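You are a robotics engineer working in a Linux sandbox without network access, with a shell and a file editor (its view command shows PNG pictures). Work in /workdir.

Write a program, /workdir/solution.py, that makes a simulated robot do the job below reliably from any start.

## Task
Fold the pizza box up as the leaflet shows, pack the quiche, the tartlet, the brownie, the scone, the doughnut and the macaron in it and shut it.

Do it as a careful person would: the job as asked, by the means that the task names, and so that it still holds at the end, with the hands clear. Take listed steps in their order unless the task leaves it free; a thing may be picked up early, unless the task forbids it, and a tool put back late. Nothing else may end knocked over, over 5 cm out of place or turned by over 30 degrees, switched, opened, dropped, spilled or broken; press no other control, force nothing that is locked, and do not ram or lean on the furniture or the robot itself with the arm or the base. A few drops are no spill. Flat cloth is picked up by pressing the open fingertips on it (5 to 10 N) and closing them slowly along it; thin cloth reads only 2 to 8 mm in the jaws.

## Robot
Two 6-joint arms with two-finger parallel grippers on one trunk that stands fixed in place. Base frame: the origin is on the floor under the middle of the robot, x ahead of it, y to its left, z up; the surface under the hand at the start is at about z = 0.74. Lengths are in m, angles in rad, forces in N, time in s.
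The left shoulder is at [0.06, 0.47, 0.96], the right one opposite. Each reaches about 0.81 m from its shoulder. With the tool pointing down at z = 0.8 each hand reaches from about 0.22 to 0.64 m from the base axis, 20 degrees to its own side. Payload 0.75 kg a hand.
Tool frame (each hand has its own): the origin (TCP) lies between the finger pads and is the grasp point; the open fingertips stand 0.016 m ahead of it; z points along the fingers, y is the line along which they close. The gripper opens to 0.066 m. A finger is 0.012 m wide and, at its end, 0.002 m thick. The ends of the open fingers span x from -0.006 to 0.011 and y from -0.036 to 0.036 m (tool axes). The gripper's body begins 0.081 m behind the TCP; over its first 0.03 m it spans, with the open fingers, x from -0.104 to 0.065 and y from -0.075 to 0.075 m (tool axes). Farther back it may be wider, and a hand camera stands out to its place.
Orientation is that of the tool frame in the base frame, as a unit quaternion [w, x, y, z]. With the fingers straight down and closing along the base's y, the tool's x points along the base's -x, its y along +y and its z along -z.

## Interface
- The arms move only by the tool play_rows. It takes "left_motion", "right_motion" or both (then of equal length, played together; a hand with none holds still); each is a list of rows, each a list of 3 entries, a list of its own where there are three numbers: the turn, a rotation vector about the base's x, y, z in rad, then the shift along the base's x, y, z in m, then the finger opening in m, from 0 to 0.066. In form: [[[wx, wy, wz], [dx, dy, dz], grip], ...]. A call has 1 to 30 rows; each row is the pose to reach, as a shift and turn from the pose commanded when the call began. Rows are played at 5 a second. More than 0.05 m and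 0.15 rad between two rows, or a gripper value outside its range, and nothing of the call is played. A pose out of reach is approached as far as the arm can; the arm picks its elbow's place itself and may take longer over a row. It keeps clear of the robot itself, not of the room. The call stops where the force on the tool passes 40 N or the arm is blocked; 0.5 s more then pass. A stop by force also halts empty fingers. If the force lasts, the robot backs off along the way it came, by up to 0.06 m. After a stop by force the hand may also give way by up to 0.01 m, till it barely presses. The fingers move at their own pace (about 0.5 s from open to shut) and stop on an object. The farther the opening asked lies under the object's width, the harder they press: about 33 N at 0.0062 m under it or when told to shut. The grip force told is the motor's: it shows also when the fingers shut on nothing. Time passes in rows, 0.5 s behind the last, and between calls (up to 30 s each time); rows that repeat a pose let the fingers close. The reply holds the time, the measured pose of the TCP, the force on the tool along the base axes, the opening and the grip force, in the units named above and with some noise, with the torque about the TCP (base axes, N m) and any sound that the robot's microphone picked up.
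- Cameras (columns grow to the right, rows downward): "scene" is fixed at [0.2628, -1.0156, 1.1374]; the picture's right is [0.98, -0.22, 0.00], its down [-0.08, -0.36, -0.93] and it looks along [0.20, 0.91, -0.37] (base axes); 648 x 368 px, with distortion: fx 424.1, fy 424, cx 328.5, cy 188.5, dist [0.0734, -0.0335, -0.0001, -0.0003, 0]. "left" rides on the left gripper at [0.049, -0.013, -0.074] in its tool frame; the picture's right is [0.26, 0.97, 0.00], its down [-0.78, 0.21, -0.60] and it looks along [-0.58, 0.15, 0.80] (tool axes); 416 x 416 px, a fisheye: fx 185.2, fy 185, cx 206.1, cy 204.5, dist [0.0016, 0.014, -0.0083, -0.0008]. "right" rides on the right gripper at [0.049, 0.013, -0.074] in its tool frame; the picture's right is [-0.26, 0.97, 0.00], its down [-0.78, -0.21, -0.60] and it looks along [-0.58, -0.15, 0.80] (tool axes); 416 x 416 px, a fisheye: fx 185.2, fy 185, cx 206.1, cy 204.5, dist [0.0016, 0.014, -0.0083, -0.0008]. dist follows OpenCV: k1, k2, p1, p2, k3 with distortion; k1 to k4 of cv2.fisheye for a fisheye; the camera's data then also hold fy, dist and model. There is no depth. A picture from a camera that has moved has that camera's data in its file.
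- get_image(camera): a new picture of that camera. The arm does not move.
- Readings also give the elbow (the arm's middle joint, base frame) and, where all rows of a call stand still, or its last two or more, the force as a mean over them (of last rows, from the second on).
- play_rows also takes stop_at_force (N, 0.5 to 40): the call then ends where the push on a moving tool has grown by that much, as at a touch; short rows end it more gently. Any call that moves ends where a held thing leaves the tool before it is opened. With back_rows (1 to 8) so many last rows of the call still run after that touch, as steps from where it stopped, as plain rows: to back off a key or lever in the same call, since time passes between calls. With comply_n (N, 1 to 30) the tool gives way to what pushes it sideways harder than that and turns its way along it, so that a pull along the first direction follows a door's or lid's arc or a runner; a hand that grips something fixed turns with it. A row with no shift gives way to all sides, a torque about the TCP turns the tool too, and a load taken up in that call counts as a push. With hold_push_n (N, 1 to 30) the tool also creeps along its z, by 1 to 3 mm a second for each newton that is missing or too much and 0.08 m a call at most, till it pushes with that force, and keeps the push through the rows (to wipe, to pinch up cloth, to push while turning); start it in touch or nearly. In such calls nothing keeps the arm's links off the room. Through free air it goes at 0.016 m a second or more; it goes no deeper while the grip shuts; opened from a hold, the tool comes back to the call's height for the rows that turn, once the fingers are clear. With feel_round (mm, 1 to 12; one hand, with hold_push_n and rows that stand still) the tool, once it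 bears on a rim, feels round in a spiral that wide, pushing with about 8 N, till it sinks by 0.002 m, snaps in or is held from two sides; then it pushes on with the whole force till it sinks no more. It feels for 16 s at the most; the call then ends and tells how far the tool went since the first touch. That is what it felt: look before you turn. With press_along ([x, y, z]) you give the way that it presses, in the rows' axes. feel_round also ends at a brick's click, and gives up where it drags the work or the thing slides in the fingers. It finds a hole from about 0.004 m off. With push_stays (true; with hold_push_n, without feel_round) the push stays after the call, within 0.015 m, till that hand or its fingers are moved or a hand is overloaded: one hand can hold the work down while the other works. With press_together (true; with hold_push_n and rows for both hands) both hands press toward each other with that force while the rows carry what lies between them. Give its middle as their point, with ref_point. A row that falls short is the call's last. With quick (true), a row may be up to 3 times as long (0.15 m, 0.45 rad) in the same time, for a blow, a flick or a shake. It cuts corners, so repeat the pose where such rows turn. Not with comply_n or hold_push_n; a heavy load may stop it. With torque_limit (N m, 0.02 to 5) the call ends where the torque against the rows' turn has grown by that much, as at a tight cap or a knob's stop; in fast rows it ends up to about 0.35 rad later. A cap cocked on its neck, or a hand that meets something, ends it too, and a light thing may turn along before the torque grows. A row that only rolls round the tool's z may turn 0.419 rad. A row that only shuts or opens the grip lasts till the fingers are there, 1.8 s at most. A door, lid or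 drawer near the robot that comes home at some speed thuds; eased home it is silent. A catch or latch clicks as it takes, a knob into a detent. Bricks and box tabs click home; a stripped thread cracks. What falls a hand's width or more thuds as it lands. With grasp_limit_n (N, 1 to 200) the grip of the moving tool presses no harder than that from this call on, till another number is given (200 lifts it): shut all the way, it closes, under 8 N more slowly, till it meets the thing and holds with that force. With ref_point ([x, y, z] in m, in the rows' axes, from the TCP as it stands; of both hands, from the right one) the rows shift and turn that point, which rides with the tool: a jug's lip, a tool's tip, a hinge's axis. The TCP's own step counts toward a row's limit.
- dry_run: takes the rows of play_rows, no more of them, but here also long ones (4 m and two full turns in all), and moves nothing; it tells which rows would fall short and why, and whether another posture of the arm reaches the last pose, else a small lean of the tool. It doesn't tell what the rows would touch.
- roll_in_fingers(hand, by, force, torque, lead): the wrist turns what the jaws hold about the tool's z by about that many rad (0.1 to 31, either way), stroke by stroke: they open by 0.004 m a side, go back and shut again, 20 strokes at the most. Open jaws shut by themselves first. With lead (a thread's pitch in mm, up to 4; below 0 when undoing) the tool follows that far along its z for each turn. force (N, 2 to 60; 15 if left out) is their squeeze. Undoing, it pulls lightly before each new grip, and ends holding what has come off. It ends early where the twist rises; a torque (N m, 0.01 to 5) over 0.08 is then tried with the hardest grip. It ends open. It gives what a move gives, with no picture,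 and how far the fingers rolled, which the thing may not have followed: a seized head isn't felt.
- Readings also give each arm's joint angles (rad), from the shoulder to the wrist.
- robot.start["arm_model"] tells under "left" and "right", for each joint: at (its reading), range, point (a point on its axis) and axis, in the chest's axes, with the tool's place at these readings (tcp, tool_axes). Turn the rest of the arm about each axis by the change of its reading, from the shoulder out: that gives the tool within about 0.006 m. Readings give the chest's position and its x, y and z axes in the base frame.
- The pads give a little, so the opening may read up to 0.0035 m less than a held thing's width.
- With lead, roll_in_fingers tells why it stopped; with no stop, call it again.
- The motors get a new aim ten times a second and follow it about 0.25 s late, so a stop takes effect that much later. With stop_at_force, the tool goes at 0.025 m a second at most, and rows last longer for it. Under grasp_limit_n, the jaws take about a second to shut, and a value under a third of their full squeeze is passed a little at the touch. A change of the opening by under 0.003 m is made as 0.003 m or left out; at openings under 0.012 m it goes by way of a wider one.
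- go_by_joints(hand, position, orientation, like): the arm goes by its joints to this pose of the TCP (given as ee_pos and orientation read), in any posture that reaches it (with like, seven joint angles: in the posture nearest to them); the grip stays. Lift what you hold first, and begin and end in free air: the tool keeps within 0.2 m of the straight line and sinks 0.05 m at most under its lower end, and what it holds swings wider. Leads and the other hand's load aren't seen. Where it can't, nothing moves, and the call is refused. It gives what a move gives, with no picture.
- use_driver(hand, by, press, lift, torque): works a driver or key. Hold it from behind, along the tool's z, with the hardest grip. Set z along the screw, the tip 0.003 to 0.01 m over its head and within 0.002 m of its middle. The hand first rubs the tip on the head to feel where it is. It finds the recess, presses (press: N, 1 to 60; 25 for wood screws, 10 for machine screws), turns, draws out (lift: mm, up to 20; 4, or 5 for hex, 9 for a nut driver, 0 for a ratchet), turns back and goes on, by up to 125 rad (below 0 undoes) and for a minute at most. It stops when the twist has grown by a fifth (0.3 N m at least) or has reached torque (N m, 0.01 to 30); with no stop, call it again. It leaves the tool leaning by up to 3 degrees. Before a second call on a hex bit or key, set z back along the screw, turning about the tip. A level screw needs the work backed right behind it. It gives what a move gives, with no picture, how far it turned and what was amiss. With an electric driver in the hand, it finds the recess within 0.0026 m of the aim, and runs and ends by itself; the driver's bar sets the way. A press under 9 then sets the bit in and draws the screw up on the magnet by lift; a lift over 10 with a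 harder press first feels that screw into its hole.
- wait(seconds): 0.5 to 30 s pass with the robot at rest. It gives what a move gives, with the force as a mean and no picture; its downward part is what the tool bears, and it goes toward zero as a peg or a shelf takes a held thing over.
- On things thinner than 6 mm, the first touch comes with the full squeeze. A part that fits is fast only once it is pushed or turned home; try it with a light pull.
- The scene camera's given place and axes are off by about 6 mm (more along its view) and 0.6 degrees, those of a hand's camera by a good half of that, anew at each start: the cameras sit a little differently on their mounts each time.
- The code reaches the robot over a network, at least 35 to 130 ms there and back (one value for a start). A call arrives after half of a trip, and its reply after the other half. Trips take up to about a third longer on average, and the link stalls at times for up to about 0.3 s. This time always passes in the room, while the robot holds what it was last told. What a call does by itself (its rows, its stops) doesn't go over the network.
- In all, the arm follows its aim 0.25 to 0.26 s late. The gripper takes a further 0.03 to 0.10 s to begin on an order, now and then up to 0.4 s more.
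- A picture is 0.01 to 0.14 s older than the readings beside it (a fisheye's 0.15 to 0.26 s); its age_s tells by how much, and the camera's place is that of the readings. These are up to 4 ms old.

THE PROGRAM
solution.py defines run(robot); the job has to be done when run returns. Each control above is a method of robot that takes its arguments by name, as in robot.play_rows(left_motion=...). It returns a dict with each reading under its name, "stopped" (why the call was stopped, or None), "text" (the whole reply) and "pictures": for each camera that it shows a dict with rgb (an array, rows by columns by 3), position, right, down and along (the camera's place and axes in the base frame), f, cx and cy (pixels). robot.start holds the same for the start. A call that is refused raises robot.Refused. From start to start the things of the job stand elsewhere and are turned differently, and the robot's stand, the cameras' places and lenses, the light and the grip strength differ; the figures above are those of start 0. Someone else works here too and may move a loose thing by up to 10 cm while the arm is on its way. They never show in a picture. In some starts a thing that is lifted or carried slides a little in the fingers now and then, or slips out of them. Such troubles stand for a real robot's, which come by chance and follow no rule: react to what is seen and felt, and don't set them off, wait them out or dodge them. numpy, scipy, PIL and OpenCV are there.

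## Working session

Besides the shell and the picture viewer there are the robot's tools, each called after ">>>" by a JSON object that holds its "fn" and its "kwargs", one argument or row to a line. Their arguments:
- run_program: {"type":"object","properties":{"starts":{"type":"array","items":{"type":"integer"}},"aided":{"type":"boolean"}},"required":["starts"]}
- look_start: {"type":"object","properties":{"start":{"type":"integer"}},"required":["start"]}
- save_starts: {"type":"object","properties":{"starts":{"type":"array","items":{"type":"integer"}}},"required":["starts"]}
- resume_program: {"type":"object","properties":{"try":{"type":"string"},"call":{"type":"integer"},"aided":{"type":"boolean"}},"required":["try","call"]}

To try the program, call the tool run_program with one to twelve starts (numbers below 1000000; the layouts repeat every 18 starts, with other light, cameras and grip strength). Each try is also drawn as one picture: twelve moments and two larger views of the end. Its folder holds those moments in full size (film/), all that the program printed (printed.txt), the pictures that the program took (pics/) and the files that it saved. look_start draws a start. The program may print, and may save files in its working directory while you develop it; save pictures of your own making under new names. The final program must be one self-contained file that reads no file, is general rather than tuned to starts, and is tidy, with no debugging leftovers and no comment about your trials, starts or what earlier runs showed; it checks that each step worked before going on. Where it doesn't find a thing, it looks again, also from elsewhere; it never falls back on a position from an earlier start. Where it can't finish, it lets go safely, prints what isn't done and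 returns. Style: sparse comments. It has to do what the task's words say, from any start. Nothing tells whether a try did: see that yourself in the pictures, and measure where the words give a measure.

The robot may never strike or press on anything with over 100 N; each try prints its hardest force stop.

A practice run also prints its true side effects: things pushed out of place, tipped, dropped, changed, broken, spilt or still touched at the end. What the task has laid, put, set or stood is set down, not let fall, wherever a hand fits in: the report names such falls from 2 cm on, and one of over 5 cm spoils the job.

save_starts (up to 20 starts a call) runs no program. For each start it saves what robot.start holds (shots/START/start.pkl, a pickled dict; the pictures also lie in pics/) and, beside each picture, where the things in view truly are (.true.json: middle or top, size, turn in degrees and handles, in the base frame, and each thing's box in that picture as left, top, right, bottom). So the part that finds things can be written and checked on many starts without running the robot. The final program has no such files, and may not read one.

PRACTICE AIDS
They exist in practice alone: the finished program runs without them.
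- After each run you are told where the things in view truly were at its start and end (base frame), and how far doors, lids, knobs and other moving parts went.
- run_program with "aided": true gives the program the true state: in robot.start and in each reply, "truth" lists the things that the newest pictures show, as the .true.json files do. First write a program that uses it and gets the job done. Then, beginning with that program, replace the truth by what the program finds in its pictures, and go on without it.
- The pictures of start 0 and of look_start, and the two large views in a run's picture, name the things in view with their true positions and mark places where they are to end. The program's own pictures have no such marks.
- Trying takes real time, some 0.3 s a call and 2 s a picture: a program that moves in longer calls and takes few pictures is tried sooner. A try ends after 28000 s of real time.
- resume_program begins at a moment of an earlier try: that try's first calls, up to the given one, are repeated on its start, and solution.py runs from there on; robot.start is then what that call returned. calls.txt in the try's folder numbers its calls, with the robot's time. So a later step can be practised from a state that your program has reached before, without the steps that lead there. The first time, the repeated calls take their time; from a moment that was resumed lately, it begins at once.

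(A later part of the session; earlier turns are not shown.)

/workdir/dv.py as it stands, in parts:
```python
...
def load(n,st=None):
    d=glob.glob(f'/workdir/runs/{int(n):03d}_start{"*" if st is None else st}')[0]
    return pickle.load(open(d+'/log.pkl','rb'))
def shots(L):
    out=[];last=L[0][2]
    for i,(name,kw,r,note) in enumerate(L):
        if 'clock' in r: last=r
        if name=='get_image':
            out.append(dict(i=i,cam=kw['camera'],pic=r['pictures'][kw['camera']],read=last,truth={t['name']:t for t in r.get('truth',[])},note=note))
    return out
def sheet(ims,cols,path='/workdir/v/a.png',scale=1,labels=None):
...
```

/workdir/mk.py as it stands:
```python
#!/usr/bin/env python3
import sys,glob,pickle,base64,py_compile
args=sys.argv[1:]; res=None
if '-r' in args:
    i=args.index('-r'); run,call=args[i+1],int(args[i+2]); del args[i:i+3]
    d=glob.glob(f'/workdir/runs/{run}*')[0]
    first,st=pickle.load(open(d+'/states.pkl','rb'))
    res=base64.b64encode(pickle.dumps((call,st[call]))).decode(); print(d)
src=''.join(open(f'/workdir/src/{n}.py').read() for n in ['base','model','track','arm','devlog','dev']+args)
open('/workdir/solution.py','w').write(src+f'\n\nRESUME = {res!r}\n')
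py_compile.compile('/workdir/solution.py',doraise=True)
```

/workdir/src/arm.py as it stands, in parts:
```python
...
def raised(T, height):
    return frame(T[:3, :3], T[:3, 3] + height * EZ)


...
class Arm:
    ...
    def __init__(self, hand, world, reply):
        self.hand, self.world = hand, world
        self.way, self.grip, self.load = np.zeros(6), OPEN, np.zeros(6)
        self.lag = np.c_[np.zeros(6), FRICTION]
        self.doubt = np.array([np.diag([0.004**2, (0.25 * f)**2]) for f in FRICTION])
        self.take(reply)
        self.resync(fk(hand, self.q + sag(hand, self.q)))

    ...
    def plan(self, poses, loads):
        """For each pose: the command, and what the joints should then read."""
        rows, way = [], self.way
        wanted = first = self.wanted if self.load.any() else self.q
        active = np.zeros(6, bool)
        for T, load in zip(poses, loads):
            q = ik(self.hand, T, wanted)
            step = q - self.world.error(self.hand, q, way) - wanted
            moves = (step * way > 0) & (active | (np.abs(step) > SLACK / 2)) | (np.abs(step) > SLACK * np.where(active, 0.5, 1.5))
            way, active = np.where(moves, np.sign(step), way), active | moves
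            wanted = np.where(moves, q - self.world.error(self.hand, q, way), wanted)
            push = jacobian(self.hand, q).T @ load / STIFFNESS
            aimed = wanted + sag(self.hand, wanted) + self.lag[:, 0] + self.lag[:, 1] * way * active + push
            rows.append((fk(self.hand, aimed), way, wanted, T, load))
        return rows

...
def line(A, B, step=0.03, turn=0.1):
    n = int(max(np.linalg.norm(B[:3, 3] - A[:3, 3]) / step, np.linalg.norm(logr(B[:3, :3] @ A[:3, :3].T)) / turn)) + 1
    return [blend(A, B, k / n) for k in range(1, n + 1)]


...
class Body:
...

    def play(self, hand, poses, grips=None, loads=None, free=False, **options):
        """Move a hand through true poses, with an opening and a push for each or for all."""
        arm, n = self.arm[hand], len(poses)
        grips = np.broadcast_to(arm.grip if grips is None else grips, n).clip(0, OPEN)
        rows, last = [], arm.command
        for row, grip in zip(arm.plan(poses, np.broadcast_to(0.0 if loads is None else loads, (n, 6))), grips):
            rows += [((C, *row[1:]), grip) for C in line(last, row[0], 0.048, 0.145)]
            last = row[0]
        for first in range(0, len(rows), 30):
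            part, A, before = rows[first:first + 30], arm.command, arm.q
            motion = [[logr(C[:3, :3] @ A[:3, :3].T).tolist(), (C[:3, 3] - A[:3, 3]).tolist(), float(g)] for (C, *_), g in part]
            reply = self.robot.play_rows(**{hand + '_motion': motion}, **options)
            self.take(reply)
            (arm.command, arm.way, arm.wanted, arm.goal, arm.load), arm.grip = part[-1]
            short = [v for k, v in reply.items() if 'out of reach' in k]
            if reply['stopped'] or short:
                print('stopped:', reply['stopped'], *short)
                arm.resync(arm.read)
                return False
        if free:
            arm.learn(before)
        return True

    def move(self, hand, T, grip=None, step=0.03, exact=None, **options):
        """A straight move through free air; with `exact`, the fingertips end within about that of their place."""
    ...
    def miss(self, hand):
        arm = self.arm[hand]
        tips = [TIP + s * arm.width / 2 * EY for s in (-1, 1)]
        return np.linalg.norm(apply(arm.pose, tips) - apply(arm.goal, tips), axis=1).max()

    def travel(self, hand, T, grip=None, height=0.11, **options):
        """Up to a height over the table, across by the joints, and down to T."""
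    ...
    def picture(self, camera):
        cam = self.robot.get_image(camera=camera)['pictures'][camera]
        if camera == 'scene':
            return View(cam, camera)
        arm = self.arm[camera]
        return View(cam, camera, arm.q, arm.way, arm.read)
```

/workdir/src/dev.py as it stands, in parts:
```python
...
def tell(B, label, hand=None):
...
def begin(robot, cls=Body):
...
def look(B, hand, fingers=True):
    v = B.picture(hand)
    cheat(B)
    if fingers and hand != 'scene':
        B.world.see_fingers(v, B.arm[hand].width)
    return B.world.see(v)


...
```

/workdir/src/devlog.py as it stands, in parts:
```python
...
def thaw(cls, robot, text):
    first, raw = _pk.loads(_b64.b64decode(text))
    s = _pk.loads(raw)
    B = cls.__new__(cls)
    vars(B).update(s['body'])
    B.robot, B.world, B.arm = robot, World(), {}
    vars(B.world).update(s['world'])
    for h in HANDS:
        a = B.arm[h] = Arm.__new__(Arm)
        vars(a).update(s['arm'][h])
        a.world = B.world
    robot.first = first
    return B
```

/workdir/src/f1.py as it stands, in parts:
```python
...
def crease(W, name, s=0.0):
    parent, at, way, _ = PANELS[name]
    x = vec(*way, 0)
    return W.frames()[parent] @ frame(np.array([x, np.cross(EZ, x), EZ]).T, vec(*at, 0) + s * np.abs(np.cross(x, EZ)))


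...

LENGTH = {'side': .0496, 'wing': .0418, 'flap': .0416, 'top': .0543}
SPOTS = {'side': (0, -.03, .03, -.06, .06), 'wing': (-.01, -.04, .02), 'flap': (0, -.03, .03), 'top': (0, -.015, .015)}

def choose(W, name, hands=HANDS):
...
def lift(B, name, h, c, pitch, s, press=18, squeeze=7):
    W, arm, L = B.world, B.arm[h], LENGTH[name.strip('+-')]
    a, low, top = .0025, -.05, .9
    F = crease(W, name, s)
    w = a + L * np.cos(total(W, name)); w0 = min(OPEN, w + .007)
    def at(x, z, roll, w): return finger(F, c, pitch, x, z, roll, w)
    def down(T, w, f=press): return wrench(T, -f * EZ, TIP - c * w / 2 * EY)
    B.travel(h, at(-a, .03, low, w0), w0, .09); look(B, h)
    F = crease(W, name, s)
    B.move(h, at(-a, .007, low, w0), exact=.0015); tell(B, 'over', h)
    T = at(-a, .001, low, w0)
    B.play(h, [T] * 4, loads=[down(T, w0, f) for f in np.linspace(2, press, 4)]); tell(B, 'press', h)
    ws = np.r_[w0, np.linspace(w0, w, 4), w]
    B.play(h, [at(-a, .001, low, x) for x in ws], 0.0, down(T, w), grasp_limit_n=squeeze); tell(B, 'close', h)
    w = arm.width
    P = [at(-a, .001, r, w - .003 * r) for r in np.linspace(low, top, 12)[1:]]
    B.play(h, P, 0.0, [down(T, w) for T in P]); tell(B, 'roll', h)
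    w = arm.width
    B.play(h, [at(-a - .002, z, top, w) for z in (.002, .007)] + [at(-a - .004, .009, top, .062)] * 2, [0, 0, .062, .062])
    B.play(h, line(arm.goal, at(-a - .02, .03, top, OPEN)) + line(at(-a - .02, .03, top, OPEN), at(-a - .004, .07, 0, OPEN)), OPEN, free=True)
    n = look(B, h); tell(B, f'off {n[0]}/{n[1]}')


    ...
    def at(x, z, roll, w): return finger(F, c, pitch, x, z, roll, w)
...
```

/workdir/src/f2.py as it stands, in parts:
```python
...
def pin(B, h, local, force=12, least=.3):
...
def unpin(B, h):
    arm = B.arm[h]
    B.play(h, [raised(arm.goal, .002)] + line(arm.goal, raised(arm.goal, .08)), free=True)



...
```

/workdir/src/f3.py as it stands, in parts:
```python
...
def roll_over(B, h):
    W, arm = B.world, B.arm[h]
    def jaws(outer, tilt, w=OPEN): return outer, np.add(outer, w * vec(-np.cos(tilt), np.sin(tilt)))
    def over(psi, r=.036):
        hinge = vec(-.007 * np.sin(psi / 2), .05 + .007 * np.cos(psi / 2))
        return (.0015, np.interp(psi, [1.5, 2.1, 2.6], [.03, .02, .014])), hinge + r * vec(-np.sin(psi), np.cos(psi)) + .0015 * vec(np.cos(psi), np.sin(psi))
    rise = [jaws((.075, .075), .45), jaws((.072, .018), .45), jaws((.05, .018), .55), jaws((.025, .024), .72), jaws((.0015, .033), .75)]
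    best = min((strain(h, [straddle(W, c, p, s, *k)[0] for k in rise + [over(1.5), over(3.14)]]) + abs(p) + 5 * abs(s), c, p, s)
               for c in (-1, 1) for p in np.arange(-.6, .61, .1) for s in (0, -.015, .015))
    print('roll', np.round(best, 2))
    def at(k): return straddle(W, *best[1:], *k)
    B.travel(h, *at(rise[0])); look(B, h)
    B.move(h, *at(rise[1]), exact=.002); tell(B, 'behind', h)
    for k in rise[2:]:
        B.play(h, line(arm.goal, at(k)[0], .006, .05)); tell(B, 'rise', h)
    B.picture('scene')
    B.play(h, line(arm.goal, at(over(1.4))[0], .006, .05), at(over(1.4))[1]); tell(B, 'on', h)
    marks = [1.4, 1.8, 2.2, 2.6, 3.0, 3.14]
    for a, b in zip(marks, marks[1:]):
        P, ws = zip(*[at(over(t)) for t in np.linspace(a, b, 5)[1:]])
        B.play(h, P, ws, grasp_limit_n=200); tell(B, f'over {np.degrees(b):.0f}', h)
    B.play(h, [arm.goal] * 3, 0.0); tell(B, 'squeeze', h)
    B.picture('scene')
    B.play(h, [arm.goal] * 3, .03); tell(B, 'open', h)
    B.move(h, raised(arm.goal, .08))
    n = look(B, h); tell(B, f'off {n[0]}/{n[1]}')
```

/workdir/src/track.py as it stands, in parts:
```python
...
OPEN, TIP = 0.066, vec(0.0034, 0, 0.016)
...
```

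>>> {"fn": "resume_program", "kwargs": {
  "try": "015_start15",
  "call": 153,
  "aided": true
}}

```text
start 15: the program ran to its end; ended at 353 s after 106 calls; force stops 0; side effects: none; picture: runs/016_start15/film.png
truly, at the start (base frame, m): pizza box middle [0.385, -0.156, 0.741], turned -178.0 degrees; quiche middle [0.52, 0.246, 0.759], turned 143.0 degrees; pizza box inside top [0.385, -0.158, 0.743], turned -178.0 degrees; tartlet middle [0.454, 0.294, 0.759], turned 143.0 degrees; brownie middle [0.471, 0.18, 0.76], turned 143.0 degrees; scone middle [0.405, 0.229, 0.763], turned 143.0 degrees; doughnut middle [0.422, 0.114, 0.761], turned 143.0 degrees; macaron middle [0.356, 0.163, 0.761], turned 143.0 degrees; pastry board middle [0.438, 0.204, 0.745], turned 143.0 degrees; pizza box right front ear middle [0.26, -0.033, 0.741], turned to -0.0 degrees (shut 90.0, open 0.0); pizza box right side middle [0.263, -0.16, 0.741], turned to 0.0 degrees (shut 90.0, open 0.0); pizza box front wall middle [0.381, -0.03, 0.741], turned to -0.0 degrees (shut 90.0, open 0.0); pizza box inner wall middle [0.379, 0.027, 0.741], turned to 0.0 degrees (shut 90.0, open 0.0); pizza box wall top middle [0.38, -0.001, 0.741], turned to -0.0 degrees (shut 90.0, open 0.0); pizza box right back ear middle [0.267, -0.286, 0.741], turned to 0.0 degrees (shut 90.0, open 0.0); pizza box left front ear middle [0.503, -0.026, 0.741], turned to -0.0 degrees (shut 90.0, open 0.0)
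truly, at the end (base frame, m): pizza box middle [0.359, -0.14, 0.741], turned 180.0 degrees; quiche middle [0.52, 0.246, 0.759], turned 143.0 degrees; pizza box inside top [0.359, -0.142, 0.743], turned 180.0 degrees; tartlet middle [0.454, 0.294, 0.759], turned 143.0 degrees; brownie middle [0.471, 0.18, 0.76], turned 143.0 degrees; scone middle [0.405, 0.229, 0.763], turned 143.0 degrees; doughnut middle [0.422, 0.114, 0.761], turned 143.0 degrees; macaron middle [0.356, 0.163, 0.761], turned 143.0 degrees; pizza box right front ear middle [0.287, -0.042, 0.772], turned to 92.1 degrees (shut 90.0, open 0.0); pizza box right back ear middle [0.285, -0.238, 0.772], turned to 90.3 degrees (shut 90.0, open 0.0); pizza box inner wall middle [0.36, 0.022, 0.768], turned to 63.8 degrees (shut 90.0, open 0.0); pizza box left back ear middle [0.439, -0.239, 0.775], turned to 89.2 degrees (shut 90.0, open 0.0); pizza box back wall middle [0.359, -0.267, 0.742], turned to 0.1 degrees (shut 90.0, open 0.0); pizza box front wall middle [0.36, -0.013, 0.742], turned to 0.0 degrees (shut 90.0, open 0.0); pizza box left front ear middle [0.439, -0.043, 0.776], turned to 91.5 degrees (shut 90.0, open 0.0); pizza box wall top middle [0.36, 0.015, 0.743], turned to 16.5 degrees (shut 90.0, open 0.0)
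truly, parts that move: pizza box right front ear turns from 90 (shut) to 0 (open) degrees: -0 at the start, -0 to 172 on the way, 92.1 at the end; pizza box right side turns from 90 (shut) to 0 (open) degrees: 0 at the start, 0 to 89.8 on the way, 78.3 at the end; pizza box front wall turns from 90 (shut) to 0 (open) degrees: -0 at the start, -0.2 to 2.3 on the way, 0 at the end; pizza box inner wall turns from 90 (shut) to 0 (open) degrees: 0 at the start, 0 to 115.7 on the way, 63.8 at the end; pizza box wall top turns from 90 (shut) to 0 (open) degrees: -0 at the start, -0.5 to 35.3 on the way, 16.5 at the end; pizza box right back ear turns from 90 (shut) to 0 (open) degrees: 0 at the start, -0.1 to 172 on the way, 90.3 at the end; pizza box left front ear turns from 90 (shut) to 0 (open) degrees: -0 at the start, -1.4 to 172 on the way, 91.5 at the end; pizza box right lid wing turns from 90 (shut) to 0 (open) degrees: 0.1 at the start, 0.1 to 0.2 on the way, 0.2 at the end
e+=153 r off(-3.4,1.1,-3.2) w33.1 g0 F(-0,1,2)
174 ear 172: s+=67 fe+=172 box(396,-176,741,2,t0) r off(-7.2,8.0,1.8) w18.8 g14 F(-8,-1,8)
176 off 69/87: fe+=92
choose top (np.float64(1.0239695945205367), 'right', 1, -0.15, 0)
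184 over: r off(-0.0,0.1,0.4) w63.8 g0 F(1,0,0)
185 press: r off(-0.2,0.6,1.5) w63.3 g0 F(0,-3,22)
186 close: box(394,-174,742,2,t0) r off(-4.9,2.6,-0.9) w55.2 g7 F(0,1,9)
187 roll: top=32 inner=23 box(396,-178,742,3,t0) r off(-3.1,2.8,2.0) w50.7 g6 F(0,2,19)
190 off 67/72: top=10 inner=5 box(397,-181,742,3,t0)
195 over: r off(-1.3,-1.1,-4.3) w63.0 g0 F(1,2,-1)
196 press: r off(-1.0,0.0,1.1) w62.0 g0 F(-4,-5,21)
197 close: box(397,-178,742,3,t0) r off(-3.2,4.4,0.8) w51.7 g6 F(3,6,11)
198 roll: top=33 inner=40 box(398,-184,742,5,t0) r off(-2.8,0.2,2.0) w46.9 g5 F(-1,-1,19)
201 off 69/75: top=13 inner=15 box(398,-187,742,4,t0)
206 over: r off(0.8,-1.1,-0.5) w56.8 g0 F(-0,-1,0)
207 press: r off(0.1,-1.0,1.1) w57.2 g0 F(-4,-9,21)
208 close: box(398,-185,742,4,t0) r off(-3.2,2.9,-1.3) w47.5 g5 F(3,5,11)
209 roll: top=28 inner=62 box(398,-187,742,5,t0) r off(-0.6,3.2,0.5) w39.2 g5 F(1,3,16)
212 off 80/85: top=14 inner=28 box(400,-196,742,4,t0)
217 press a=0.019 end=149: r off(-0.6,0.2,-1.2) w65.8 g0 F(1,2,14)
218 slide 77: top=25 inner=46 r off(-2.4,1.7,-0.8) w46.7 g0 F(2,3,10)
219 slide 113: top=35 inner=73 r off(1.1,2.2,2.1) w32.7 g0 F(1,1,16)
220 slide 149: inner=115 r off(0.9,1.7,0.9) w13.8 g2 F(2,2,14)
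222 off 39/47: top=17 inner=60 box(398,-200,741,4,t0)
229 gripped: s-=86 box(390,-198,741,4,t0) r off(2.3,2.0,0.8) w3.0 g15 F(-0,-1,2)
230 moved: s-=90 box(358,-143,742,0,t0) r off(1.4,-1.5,1.0) w2.0 g23 F(-0,-2,1)
232 off 60/95: s-=78
238 pin tilt 0.30: box(359,-141,741,0,t0) r off(-1.2,-2.4,-0.8) w0.0 g16 F(-3,-3,14)
roll [ 1.03  1.   -0.1  -0.02]
242 behind: l off(0.3,-0.0,0.2) w66.0 g0 F(0,-1,2)
243 rise: top=22 inner=87 l off(-0.2,1.9,-0.7) w66.0 g0 F(-3,6,3)
244 rise: front=2 top=30 inner=116 l off(5.2,4.0,-0.4) w66.0 g0 F(1,3,3)
245 rise: front=-0 top=16 inner=66 l off(0.1,1.2,-0.0) w66.0 g0 F(-2,3,1)
247 on: inner=64 l off(1.0,0.8,-0.2) w54.2 g0 F(-2,3,1)
248 over 103: l off(1.2,1.2,-0.5) w48.2 g0 F(-2,3,1)
249 over 126: l off(1.2,1.5,0.1) w39.4 g0 F(-2,3,1)
250 over 149: l off(1.1,1.1,-0.4) w29.1 g0 F(-1,4,0)
251 over 172: l off(0.0,0.6,-0.1) w15.3 g0 F(-2,5,1)
252 over 180: l off(0.2,1.6,-0.4) w9.9 g0 F(-3,6,1)
253 squeeze: l off(0.1,1.8,-0.1) w0.0 g18 F(-3,5,0)
255 open: l off(1.1,0.5,-0.2) w30.0 g0 F(-2,5,1)
257 off 103/127:
```

```bash
cd /workdir && head -12 runs/016_start15/printed.txt | cut -c1-200; python3 - <<'E'
from dv import *
L=load(16)
S=shots(L)
sc=[s['pic']['rgb'][90:270,150:450] for s in S if s['cam']=='scene']
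sheet(sc,2,scale=2)
E
```

```text
161 pin tilt 0.30: fe-=93 be+=90 be-=91 box(394,-175,742,2,t0) l off(-1.1,1.5,-0.2) w0.0 g0 F(-3,4,18)
ear front ear+ right [ 1.37 -1.    0.45 -0.3 ]
169 ear 29: s+=92 s-=72 fe+=24 box(391,-176,742,1,t0) r off(0.8,-2.3,-4.8) w33.4 g0 F(5,3,-1)
170 ear 57: fe+=51 r off(-2.9,0.5,-4.4) w52.1 g0 F(3,4,-2)
171 ear 86: fe+=84 r off(-3.6,0.4,-5.3) w63.4 g0 F(4,4,-0)
172 ear 115: s+=90 fe+=126 r off(-2.5,1.4,-3.9) w48.8 g0 F(2,2,1)
173 ear 143: s+=72 fe+=153 r off(-3.4,1.1,-3.2) w33.1 g0 F(-0,1,2)
174 ear 172: s+=67 fe+=172 box(396,-176,741,2,t0) r off(-7.2,8.0,1.8) w18.8 g14 F(-8,-1,8)
176 off 69/87: fe+=92
choose top (np.float64(1.0239695945205367), 'right', 1, -0.15, 0)
184 over: r off(-0.0,0.1,0.4) w63.8 g0 F(1,0,0)
185 press: r off(-0.2,0.6,1.5) w63.3 g0 F(0,-3,22)
```

View /workdir/v/a.png

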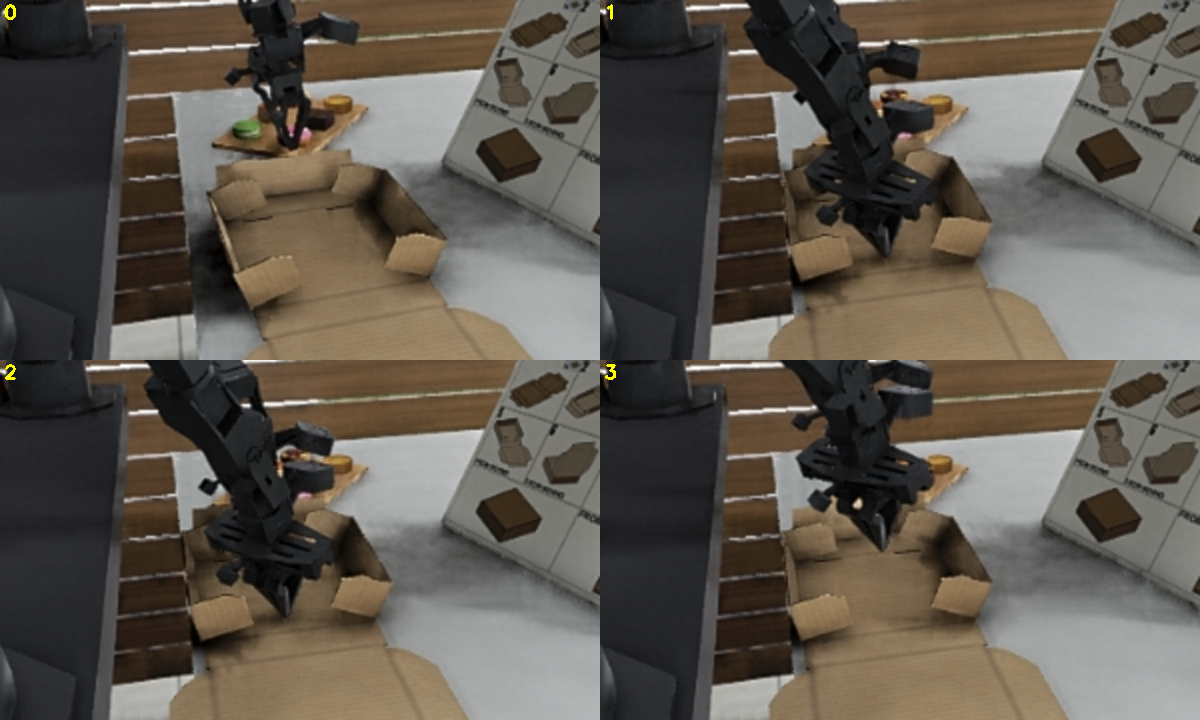

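```bash
cd /workdir && python3 - <<'E'
s=open('src/f1.py').read()
s=s.replace("'top': .0543}","'top': .0543, 'front': .057}").replace("'top': (0, -.015, .015)}","'top': (0, -.015, .015), 'front': (0,)}")
open('src/f1.py','w').write(s)
s=open('src/f3.py').read()
s=s.replace("rise = [jaws((.075, .075), .45), jaws((.072, .018), .45), jaws((.05, .018), .55), jaws((.025, .024), .72), jaws((.0015, .033), .75)]",
"rise = [jaws((.068, .085), .55), jaws((.062, .010), .6), jaws((.035, .012), .75), jaws((.015, .022), .75), jaws((.0015, .033), .75)]")
open('src/f3.py','w').write(s)
E
cat > src/e12.py <<'E'


def job(robot):
    B = begin(robot); W = B.world
    lift(B, 'front', *choose(W, 'front', ['right']))
    B.picture('scene')
    pin(B, 'right', (0, -.07))
    roll_over(B, 'left')
    unpin(B, 'right')
    B.picture('scene')
E
./mk.py f1 f2 f3 e12 -r 016 232
```

```text
/workdir/runs/016_start15
```

>>> {"fn": "resume_program", "kwargs": {
  "try": "016_start15",
  "call": 232,
  "aided": true
}}

```text
start 15: the program ran to its end; ended at 374 s after 43 calls; force stops 0; side effects: none; picture: runs/017_start15/film.png
truly, at the start (base frame, m): pizza box middle [0.385, -0.156, 0.741], turned -178.0 degrees; quiche middle [0.52, 0.246, 0.759], turned 143.0 degrees; pizza box inside top [0.385, -0.158, 0.743], turned -178.0 degrees; tartlet middle [0.454, 0.294, 0.759], turned 143.0 degrees; brownie middle [0.471, 0.18, 0.76], turned 143.0 degrees; scone middle [0.405, 0.229, 0.763], turned 143.0 degrees; doughnut middle [0.422, 0.114, 0.761], turned 143.0 degrees; macaron middle [0.356, 0.163, 0.761], turned 143.0 degrees; pastry board middle [0.438, 0.204, 0.745], turned 143.0 degrees; pizza box right front ear middle [0.26, -0.033, 0.741],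 turned to -0.0 degrees (shut 90.0, open 0.0); pizza box right side middle [0.263, -0.16, 0.741], turned to 0.0 degrees (shut 90.0, open 0.0); pizza box front wall middle [0.381, -0.03, 0.741], turned to -0.0 degrees (shut 90.0, open 0.0); pizza box inner wall middle [0.379, 0.027, 0.741], turned to 0.0 degrees (shut 90.0, open 0.0); pizza box wall top middle [0.38, -0.001, 0.741], turned to -0.0 degrees (shut 90.0, open 0.0); pizza box right back ear middle [0.267, -0.286, 0.741], turned to 0.0 degrees (shut 90.0, open 0.0); pizza box left front ear middle [0.503, -0.026, 0.741], turned to -0.0 degrees (shut 90.0, open 0.0)
truly, at the end (base frame, m): pizza box middle [0.352, -0.171, 0.742], turned -180.0 degrees; quiche middle [0.52, 0.246, 0.759], turned 143.0 degrees; pizza box inside top [0.352, -0.173, 0.743], turned -180.0 degrees; tartlet middle [0.454, 0.294, 0.759], turned 143.0 degrees; brownie middle [0.471, 0.18, 0.76], turned 143.0 degrees; scone middle [0.405, 0.229, 0.763], turned 143.0 degrees; doughnut middle [0.422, 0.114, 0.761], turned 143.0 degrees; macaron middle [0.356, 0.163, 0.761], turned 143.0 degrees; pizza box right front ear middle [0.279, -0.072, 0.772], turned to 87.2 degrees (shut 90.0, open 0.0); pizza box left back ear middle [0.433, -0.269, 0.775], turned to 89.2 degrees (shut 90.0, open 0.0); pizza box right back ear middle [0.279, -0.269, 0.772], turned to 90.2 degrees (shut 90.0, open 0.0); pizza box front wall middle [0.352, -0.044, 0.742], turned to 0.0 degrees (shut 90.0, open 0.0); pizza box left front ear middle [0.431, -0.073, 0.776], turned to 91.4 degrees (shut 90.0, open 0.0); pizza box back wall middle [0.353, -0.298, 0.742], turned to -0.0 degrees (shut 90.0, open 0.0); pizza box wall top middle [0.352, -0.016, 0.742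], turned to 8.9 degrees (shut 90.0, open 0.0); pizza box inner wall middle [0.352, 0.008, 0.755], turned to 22.2 degrees (shut 90.0, open 0.0)
truly, parts that move: pizza box right front ear turns from 90 (shut) to 0 (open) degrees: -0 at the start, -0 to 92.6 on the way, 87.2 at the end; pizza box right side turns from 90 (shut) to 0 (open) degrees: 0 at the start, 0 to 89.7 on the way, 78.1 at the end; pizza box front wall turns from 90 (shut) to 0 (open) degrees: -0 at the start, -4.1 to 1.7 on the way, 0 at the end; pizza box inner wall turns from 90 (shut) to 0 (open) degrees: 0 at the start, 0 to 115.3 on the way, 22.2 at the end; pizza box wall top turns from 90 (shut) to 0 (open) degrees: -0 at the start, -0.5 to 35.3 on the way, 8.9 at the end; pizza box right back ear turns from 90 (shut) to 0 (open) degrees: 0 at the start, 0 to 90.8 on the way, 90.2 at the end; pizza box left front ear turns from 90 (shut) to 0 (open) degrees: -0 at the start, -1.4 to 172 on the way, 91.4 at the end; pizza box back wall turns from 90 (shut) to 0 (open) degrees: -0 at the start, -0.2 to 0.1 on the way, -0 at the end
choose front (np.float64(0.5737115791748739), 'right', 1, 0, 0)
238 over: s+=67 s-=78 fe+=92 fe-=92 be+=89 be-=90 front=-3 top=6 inner=30 box(357,-140,743,0,t1) r off(3.5,1.9,4.4) w66.0 g0 F(1,1,3)
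239 press: top=3 inner=16 r off(3.4,4.0,7.5) w65.0 g0 F(1,-4,24)
240 close: inner=13 box(354,-149,743,0,t1) r off(-2.2,7.9,4.2) w47.4 g2 F(4,7,12)
241 roll: front=-0 top=9 inner=22 box(349,-161,742,1,t0) r off(-6.8,-6.8,-15.6) w0.0 g4 F(2,2,6)
244 off 96/116: box(353,-171,742,0,t0)
252 pin tilt 0.25: r off(-0.2,-0.4,-0.9) w0.0 g0 F(0,-1,10)
roll [ 1.43 -1.   -0.6   0.  ]
258 behind: inner=20 l off(2.1,-0.3,1.1) w66.0 g0 F(1,0,1)
259 rise: inner=22 l off(1.2,1.6,-1.6) w66.0 g0 F(-1,2,1)
260 rise: l off(2.3,1.4,-1.1) w66.0 g0 F(-1,3,1)
261 rise: l off(1.1,0.9,-0.7) w66.0 g0 F(-1,3,2)
263 on: l off(2.1,2.1,-0.7) w51.8 g0 F(-1,3,1)
264 over 103: l off(3.4,2.8,-0.5) w48.8 g0 F(-1,4,2)
265 over 126: l off(1.6,1.9,-1.2) w39.8 g0 F(-1,4,0)
266 over 149: l off(3.7,1.7,0.1) w28.8 g0 F(-1,5,1)
267 over 172: l off(4.0,2.3,0.2) w15.5 g0 F(-1,5,1)
268 over 180: l off(4.1,2.4,0.1) w10.2 g0 F(-2,5,2)
269 squeeze: fe-=87 l off(3.7,0.3,1.4) w0.0 g17 F(-1,3,-0)
271 open: l off(3.6,0.6,1.7) w30.0 g0 F(-0,0,0)
273 off 153/187:
```

```bash
cd /workdir && python3 - <<'E'
s=open('src/f1.py').read()
s=s.replace("""    B.travel(h, at(-a, .03, low, w0), w0, .09); look(B, h)
    F = crease(W, name, s)
""","""    out = .02 * (name == 'front')
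    B.travel(h, at(out - a, .03, low, w0), w0, .09); look(B, h)
    F = crease(W, name, s)
    if out: B.move(h, at(out - a, .009, low, w0))
""")
open('src/f1.py','w').write(s)
E
./mk.py f1 f2 f3 e12 -r 016 232
```

```text
/workdir/runs/016_start15
```

>>> {"fn": "resume_program", "kwargs": {
  "try": "016_start15",
  "call": 232,
  "aided": true
}}

```text
start 15: the program ran to its end; ended at 373 s after 43 calls; force stops 0; side effects: tartbox front is still touched; tartbox roll is still touched; tartbox inner is still touched; picture: runs/018_start15/film.png
truly, at the start (base frame, m): pizza box middle [0.385, -0.156, 0.741], turned -178.0 degrees; quiche middle [0.52, 0.246, 0.759], turned 143.0 degrees; pizza box inside top [0.385, -0.158, 0.743], turned -178.0 degrees; tartlet middle [0.454, 0.294, 0.759], turned 143.0 degrees; brownie middle [0.471, 0.18, 0.76], turned 143.0 degrees; scone middle [0.405, 0.229, 0.763], turned 143.0 degrees; doughnut middle [0.422, 0.114, 0.761], turned 143.0 degrees; macaron middle [0.356, 0.163, 0.761], turned 143.0 degrees; pastry board middle [0.438, 0.204, 0.745], turned 143.0 degrees; pizza box right front ear middle [0.26, -0.033, 0.741], turned to -0.0 degrees (shut 90.0, open 0.0); pizza box right side middle [0.263, -0.16, 0.741], turned to 0.0 degrees (shut 90.0, open 0.0); pizza box front wall middle [0.381, -0.03, 0.741], turned to -0.0 degrees (shut 90.0, open 0.0); pizza box inner wall middle [0.379, 0.027, 0.741], turned to 0.0 degrees (shut 90.0, open 0.0); pizza box wall top middle [0.38, -0.001, 0.741], turned to -0.0 degrees (shut 90.0, open 0.0); pizza box right back ear middle [0.267, -0.286, 0.741], turned to 0.0 degrees (shut 90.0, open 0.0); pizza box left front ear middle [0.503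, -0.026, 0.741], turned to -0.0 degrees (shut 90.0, open 0.0)
truly, at the end (base frame, m): pizza box middle [0.355, -0.145, 0.786], turned 180.0 degrees; quiche middle [0.52, 0.246, 0.759], turned 143.0 degrees; pizza box inside top [0.355, -0.147, 0.787], turned 180.0 degrees; tartlet middle [0.454, 0.294, 0.759], turned 143.0 degrees; brownie middle [0.471, 0.18, 0.76], turned 143.0 degrees; scone middle [0.405, 0.229, 0.763], turned 143.0 degrees; doughnut middle [0.422, 0.114, 0.761], turned 143.0 degrees; macaron middle [0.356, 0.163, 0.761], turned 143.0 degrees; pizza box inner wall middle [0.355, -0.064, 0.876], turned to 98.0 degrees (shut 90.0, open 0.0); pizza box wall top middle [0.355, -0.039, 0.875], turned to 10.4 degrees (shut 90.0, open 0.0); pizza box front wall middle [0.355, -0.045, 0.847], turned to 56.5 degrees (shut 90.0, open 0.0); pizza box left front ear middle [0.43, -0.068, 0.85], turned to 96.9 degrees (shut 90.0, open 0.0); pizza box right front ear middle [0.283, -0.06, 0.85], turned to 82.3 degrees (shut 90.0, open 0.0); pizza box left back ear middle [0.43, -0.248, 0.779], turned to 89.1 degrees (shut 90.0, open 0.0); pizza box back wall middle [0.354, -0.264, 0.746], turned to 15.6 degrees (shut 90.0, open 0.0); pizza box right back ear middle [0.281, -0.246, 0.777], turned to 90.1 degrees (shut 90.0, open 0.0)
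truly, parts that move: pizza box right front ear turns from 90 (shut) to 0 (open) degrees: -0 at the start, -0 to 105.9 on the way, 82.3 at the end; pizza box right side turns from 90 (shut) to 0 (open) degrees: 0 at the start, 0 to 78.4 on the way, 78.2 at the end; pizza box front wall turns from 90 (shut) to 0 (open) degrees: -0 at the start, -0 to 85.7 on the way, 56.5 at the end; pizza box inner wall turns from 90 (shut) to 0 (open) degrees: 0 at the start, 0 to 98 on the way, 98 at the end; pizza box wall top turns from 90 (shut) to 0 (open) degrees: -0 at the start, -0 to 25.4 on the way, 10.4 at the end; pizza box right back ear turns from 90 (shut) to 0 (open) degrees: 0 at the start, 0 to 90.3 on the way, 90.1 at the end; pizza box left front ear turns from 90 (shut) to 0 (open) degrees: -0 at the start, -0 to 135.7 on the way, 96.9 at the end; pizza box back wall turns from 90 (shut) to 0 (open) degrees: -0 at the start, -0 to 21.9 on the way, 15.6 at the end
choose front (np.float64(0.5737115791748739), 'right', 1, 0, 0)
239 over: s+=67 s-=78 fe+=92 fe-=92 top=17 inner=60 box(357,-144,741,0,t0) r off(-2.7,-0.2,-2.2) w66.0 g0 F(-1,-0,-2)
240 press: r off(-0.9,1.6,0.2) w65.9 g0 F(-2,-5,18)
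241 close: top=19 inner=68 r off(-0.5,2.3,0.2) w55.7 g7 F(3,5,10)
242 roll: be+=89 front=52 top=25 box(356,-147,741,1,t0) r off(0.4,-0.1,3.2) w53.9 g6 F(-1,-2,21)
245 off 102/140: front=24 top=17 inner=60 box(355,-159,741,0,t0)
254 pin tilt 0.25: be-=90 r off(0.4,-1.0,0.7) w0.6 g0 F(-2,-4,19)
roll [ 1.24  1.   -0.2   0.  ]
258 behind: l off(1.1,0.4,-0.5) w66.0 g0 F(1,0,2)
259 rise: front=27 l off(1.5,3.1,-1.2) w66.0 g0 F(-2,4,1)
260 rise: front=45 l off(5.5,7.2,-3.9) w66.0 g0 F(-2,6,2)
261 rise: front=68 l off(5.6,10.3,-7.3) w66.0 g0 F(-3,8,-0)
263 on: front=62 inner=76 l off(5.9,11.2,-5.4) w53.4 g8 F(-5,12,3)
stopped: stopped in row 1 (left hand): the held thing left the tool; the commanded pose is now the measured one
264 over 103: front=60 top=14 inner=84 box(358,-160,741,0,t0) l off(0.0,0.0,0.0) w50.4 g20 F(-0,2,4)
265 over 126: fe+=108 front=71 box(359,-160,743,-1,t1) l off(8.7,-0.8,14.5) w49.7 g18 F(-2,6,1)
266 over 149: fe+=110 inner=86 l off(7.5,-6.1,18.9) w47.9 g20 F(0,1,2)
267 over 172: fe+=128 fe-=100 front=82 top=13 box(355,-152,742,0,t1) l off(2.6,-8.7,18.5) w47.4 g19 F(-2,4,1)
268 over 180: fe+=134 fe-=105 front=85 box(354,-147,743,-1,t1) l off(3.1,-8.4,19.3) w47.3 g19 F(-2,4,2)
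269 squeeze: fe+=136 box(354,-147,741,-1,t0) l off(3.4,-7.8,17.3) w47.2 g18 F(1,-2,5)
271 open: s+=82 inner=90 l off(2.9,-6.8,17.4) w46.7 g22 F(-0,1,4)
273 off 34/156: fe+=96 fe-=82 front=56 top=10 inner=98 back=22 box(354,-145,779,0,t22)
```

```bash
cd /workdir && python3 - <<'E'
s=open('src/arm.py').read()
s=s.replace("self.way, self.grip, self.load = np.zeros(6), OPEN, np.zeros(6)","self.way, self.grip, self.extra = np.zeros(6), OPEN, np.zeros(6)")
s=s.replace("wanted = first = self.wanted if self.load.any() else self.q","wanted = self.wanted if self.load.any() or self.extra.any() else self.q")
s=s.replace("self.lag[:, 1] * way * active + push","self.lag[:, 1] * way * active + push + self.extra")
s=s.replace("loads=None, free=False, **options):","loads=None, free=False, firm=0.0, **options):")
s=s.replace("        rows, last = [], arm.command\n","        rows, last = [], arm.command\n        arm.extra = np.clip(arm.extra + firm * (arm.wanted - arm.q), -0.08, 0.08) if firm else np.zeros(6)\n")
s=s.replace("        active = np.zeros(6, bool)\n","        active = np.full(6, self.extra.any())\n")
open('src/arm.py','w').write(s)
s=open('src/f3.py').read()
a=s.index("    for k in rise[2:]:")
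s=s[:a]+'''    for k in rise[2:]:
        P = line(arm.goal, at(k)[0], .004, .05)
        for part in np.array_split(np.arange(len(P)), 2):
            B.play(h, [P[i] for i in part], firm=.8)
        tell(B, 'rise', h)
    for _ in range(3):
        if B.miss(h) > .002: B.play(h, [arm.goal], firm=.8); tell(B, 'firm', h)
    B.picture('scene')
    P = line(arm.goal, at(over(1.4))[0], .006, .05)
    B.play(h, P, np.linspace(OPEN, at(over(1.4))[1], len(P)), firm=.8, grasp_limit_n=200); tell(B, 'on', h)
    marks = np.linspace(1.4, 3.14, 9)
    for a, b in zip(marks, marks[1:]):
        P, ws = zip(*[at(over(t)) for t in np.linspace(a, b, 4)[1:]])
        B.play(h, P, ws, firm=.7); tell(B, f'over {np.degrees(b):.0f}', h)
    B.play(h, [arm.goal] * 3, 0.0, firm=.01); tell(B, 'squeeze', h)
    B.picture('scene')
    B.play(h, [arm.goal] * 3, arm.width + .02); tell(B, 'open', h)
    B.move(h, raised(arm.goal, .08))
    n = look(B, h); tell(B, f'off {n[0]}/{n[1]}')
'''
open('src/f3.py','w').write(s)
s=open('src/devlog.py').read()
s=s.replace("        a.world = B.world\n","        a.world = B.world\n        vars(a).setdefault('extra', np.zeros(6))\n")
open('src/devlog.py','w').write(s)
E
cat > src/e12.py <<'E'


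def job(robot):
    B = begin(robot); W = B.world
    roll_over(B, 'left')
    unpin(B, 'right')
    B.picture('scene')
E
./mk.py f1 f2 f3 e12 -r 018 254
```

```text
/workdir/runs/018_start15
```

>>> {"fn": "resume_program", "kwargs": {
  "try": "018_start15",
  "call": 254,
  "aided": true
}}

```text
start 15: the program ran to its end; ended at 385 s after 29 calls; force stops 2, the hardest at 43 N; side effects: none; picture: runs/019_start15/film.png
truly, at the start (base frame, m): pizza box middle [0.385, -0.156, 0.741], turned -178.0 degrees; quiche middle [0.52, 0.246, 0.759], turned 143.0 degrees; pizza box inside top [0.385, -0.158, 0.743], turned -178.0 degrees; tartlet middle [0.454, 0.294, 0.759], turned 143.0 degrees; brownie middle [0.471, 0.18, 0.76], turned 143.0 degrees; scone middle [0.405, 0.229, 0.763], turned 143.0 degrees; doughnut middle [0.422, 0.114, 0.761], turned 143.0 degrees; macaron middle [0.356, 0.163, 0.761], turned 143.0 degrees; pastry board middle [0.438, 0.204, 0.745], turned 143.0 degrees; pizza box right front ear middle [0.26, -0.033, 0.741], turned to -0.0 degrees (shut 90.0, open 0.0); pizza box right side middle [0.263, -0.16, 0.741], turned to 0.0 degrees (shut 90.0, open 0.0); pizza box front wall middle [0.381, -0.03, 0.741], turned to -0.0 degrees (shut 90.0, open 0.0); pizza box inner wall middle [0.379, 0.027, 0.741], turned to 0.0 degrees (shut 90.0, open 0.0); pizza box wall top middle [0.38, -0.001, 0.741], turned to -0.0 degrees (shut 90.0, open 0.0); pizza box right back ear middle [0.267, -0.286, 0.741], turned to 0.0 degrees (shut 90.0, open 0.0); pizza box left front ear middle [0.503, -0.026, 0.741], turned to -0.0 degrees (shut 90.0, open 0.0)
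truly, at the end (base frame, m): pizza box middle [0.361, -0.16, 0.741], turned -180.0 degrees; quiche middle [0.52, 0.246, 0.759], turned 143.0 degrees; pizza box inside top [0.361, -0.161, 0.743], turned -180.0 degrees; tartlet middle [0.454, 0.294, 0.759], turned 143.0 degrees; brownie middle [0.471, 0.18, 0.76], turned 143.0 degrees; scone middle [0.405, 0.229, 0.763], turned 143.0 degrees; doughnut middle [0.422, 0.114, 0.761], turned 143.0 degrees; macaron middle [0.356, 0.163, 0.761], turned 143.0 degrees; pizza box inner wall middle [0.361, -0.045, 0.807], turned to 60.2 degrees (shut 90.0, open 0.0); pizza box left back ear middle [0.437, -0.258, 0.773], turned to 88.9 degrees (shut 90.0, open 0.0); pizza box right back ear middle [0.287, -0.258, 0.772], turned to 90.0 degrees (shut 90.0, open 0.0); pizza box wall top middle [0.361, -0.029, 0.786], turned to 16.8 degrees (shut 90.0, open 0.0); pizza box back wall middle [0.361, -0.286, 0.741], turned to 0.0 degrees (shut 90.0, open 0.0); pizza box left side middle [0.464, -0.16, 0.766], turned to 75.0 degrees (shut 90.0, open 0.0); pizza box front wall middle [0.361, -0.044, 0.762], turned to 55.9 degrees (shut 90.0, open 0.0); pizza box left front ear middle [0.435, -0.062, 0.773], turned to 91.9 degrees (shut 90.0, open 0.0)
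truly, parts that move: pizza box right front ear turns from 90 (shut) to 0 (open) degrees: -0 at the start, -0 to 140.3 on the way, 125.1 at the end; pizza box right side turns from 90 (shut) to 0 (open) degrees: 0 at the start, 0 to 78.4 on the way, 78.4 at the end; pizza box front wall turns from 90 (shut) to 0 (open) degrees: -0 at the start, -0 to 98.3 on the way, 55.9 at the end; pizza box inner wall turns from 90 (shut) to 0 (open) degrees: 0 at the start, 0 to 71.9 on the way, 60.2 at the end; pizza box wall top turns from 90 (shut) to 0 (open) degrees: -0 at the start, -0 to 25.4 on the way, 16.8 at the end; pizza box right back ear turns from 90 (shut) to 0 (open) degrees: 0 at the start, 0 to 90.3 on the way, 90 at the end; pizza box left front ear turns from 90 (shut) to 0 (open) degrees: -0 at the start, -0 to 132.4 on the way, 91.9 at the end; pizza box back wall turns from 90 (shut) to 0 (open) degrees: -0 at the start, -0 to 1.2 on the way, 0 at the end
roll [ 1.24  1.   -0.2   0.  ]
258 behind: fe+=91 fe-=92 be+=89 be-=90 front=24 top=17 inner=60 box(356,-158,741,0,t0) l off(0.7,-0.3,-0.3) w66.0 g0 F(1,-1,1)
260 rise: front=27 l off(-0.2,2.6,-1.1) w66.0 g0 F(-3,3,2)
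262 rise: front=48 l off(5.3,5.3,-2.7) w66.0 g0 F(-2,8,1)
264 rise: front=80 box(356,-158,743,0,t1) l off(5.6,4.1,-1.7) w66.0 g0 F(1,7,-2)
265 firm: fe+=96 front=82 inner=58 l off(4.8,3.0,-1.3) w66.0 g0 F(1,7,-2)
266 firm: fe+=107 front=91 top=15 inner=55 box(355,-158,741,0,t0) l off(0.1,-0.5,-0.4) w66.0 g0 F(2,7,1)
268 on: fe+=112 fe-=112 front=94 l off(-4.6,-4.1,7.6) w53.8 g2 F(0,6,0)
269 over 93: fe+=119 fe-=137 front=98 l off(-4.8,-7.2,10.2) w51.2 g1 F(-1,8,5)
270 over 105: fe+=122 fe-=140 top=17 l off(-4.6,-9.1,15.8) w49.3 g3 F(-5,14,14)
271 over 118: fe+=124 inner=57 l off(-4.2,-11.4,21.2) w47.9 g9 F(-10,19,24)
272 over 130: fe-=138 inner=61 l off(-3.9,-13.9,26.5) w46.2 g20 F(-12,20,31)
stopped: stopped in row 2 (left hand): the force on the tool passed its limit at 43 N (the readings are from after the stop); the commanded pose is now the measured one
273 over 143: fe+=126 fe-=132 box(357,-160,741,0,t0) l off(0.0,0.0,0.0) w55.5 g0 F(2,-2,3)
274 over 155: fe+=130 inner=66 box(358,-164,741,0,t0) l off(-0.5,-19.1,35.1) w33.1 g21 F(-7,9,30)
275 over 167: top=15 inner=69 l off(-0.7,-22.6,38.0) w31.1 g23 F(-4,1,31)
276 over 180: inner=71 box(358,-156,741,0,t0) l off(0.1,-18.2,40.5) w29.1 g24 F(-3,-5,32)
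277 squeeze: fe+=132 fe-=135 l off(-0.1,-15.6,40.2) w25.9 g18 F(-3,-5,38)
stopped: stopped in row 2 (left hand): the force on the tool passed its limit at 40 N (the readings are from after the stop); the commanded pose is now the measured one
279 open: fe+=128 fe-=125 front=92 top=23 inner=67 box(361,-160,741,0,t0) l off(0.0,0.0,0.0) w34.7 g0 F(2,-4,5)
281 off 132/167: s+=75 s-=78 front=56 top=17 inner=60
```

```bash
cd /workdir && python3 - <<'E'
from dv import *
L=load(19)
S=shots(L)
sc=[s['pic']['rgb'][60:268,150:450] for s in S if s['cam']=='scene']+[s['pic']['rgb'][:260,50:350] for s in S if s['cam']!='scene']
sheet(sc,3,scale=1.7)
E
```

```text
(no output)
```

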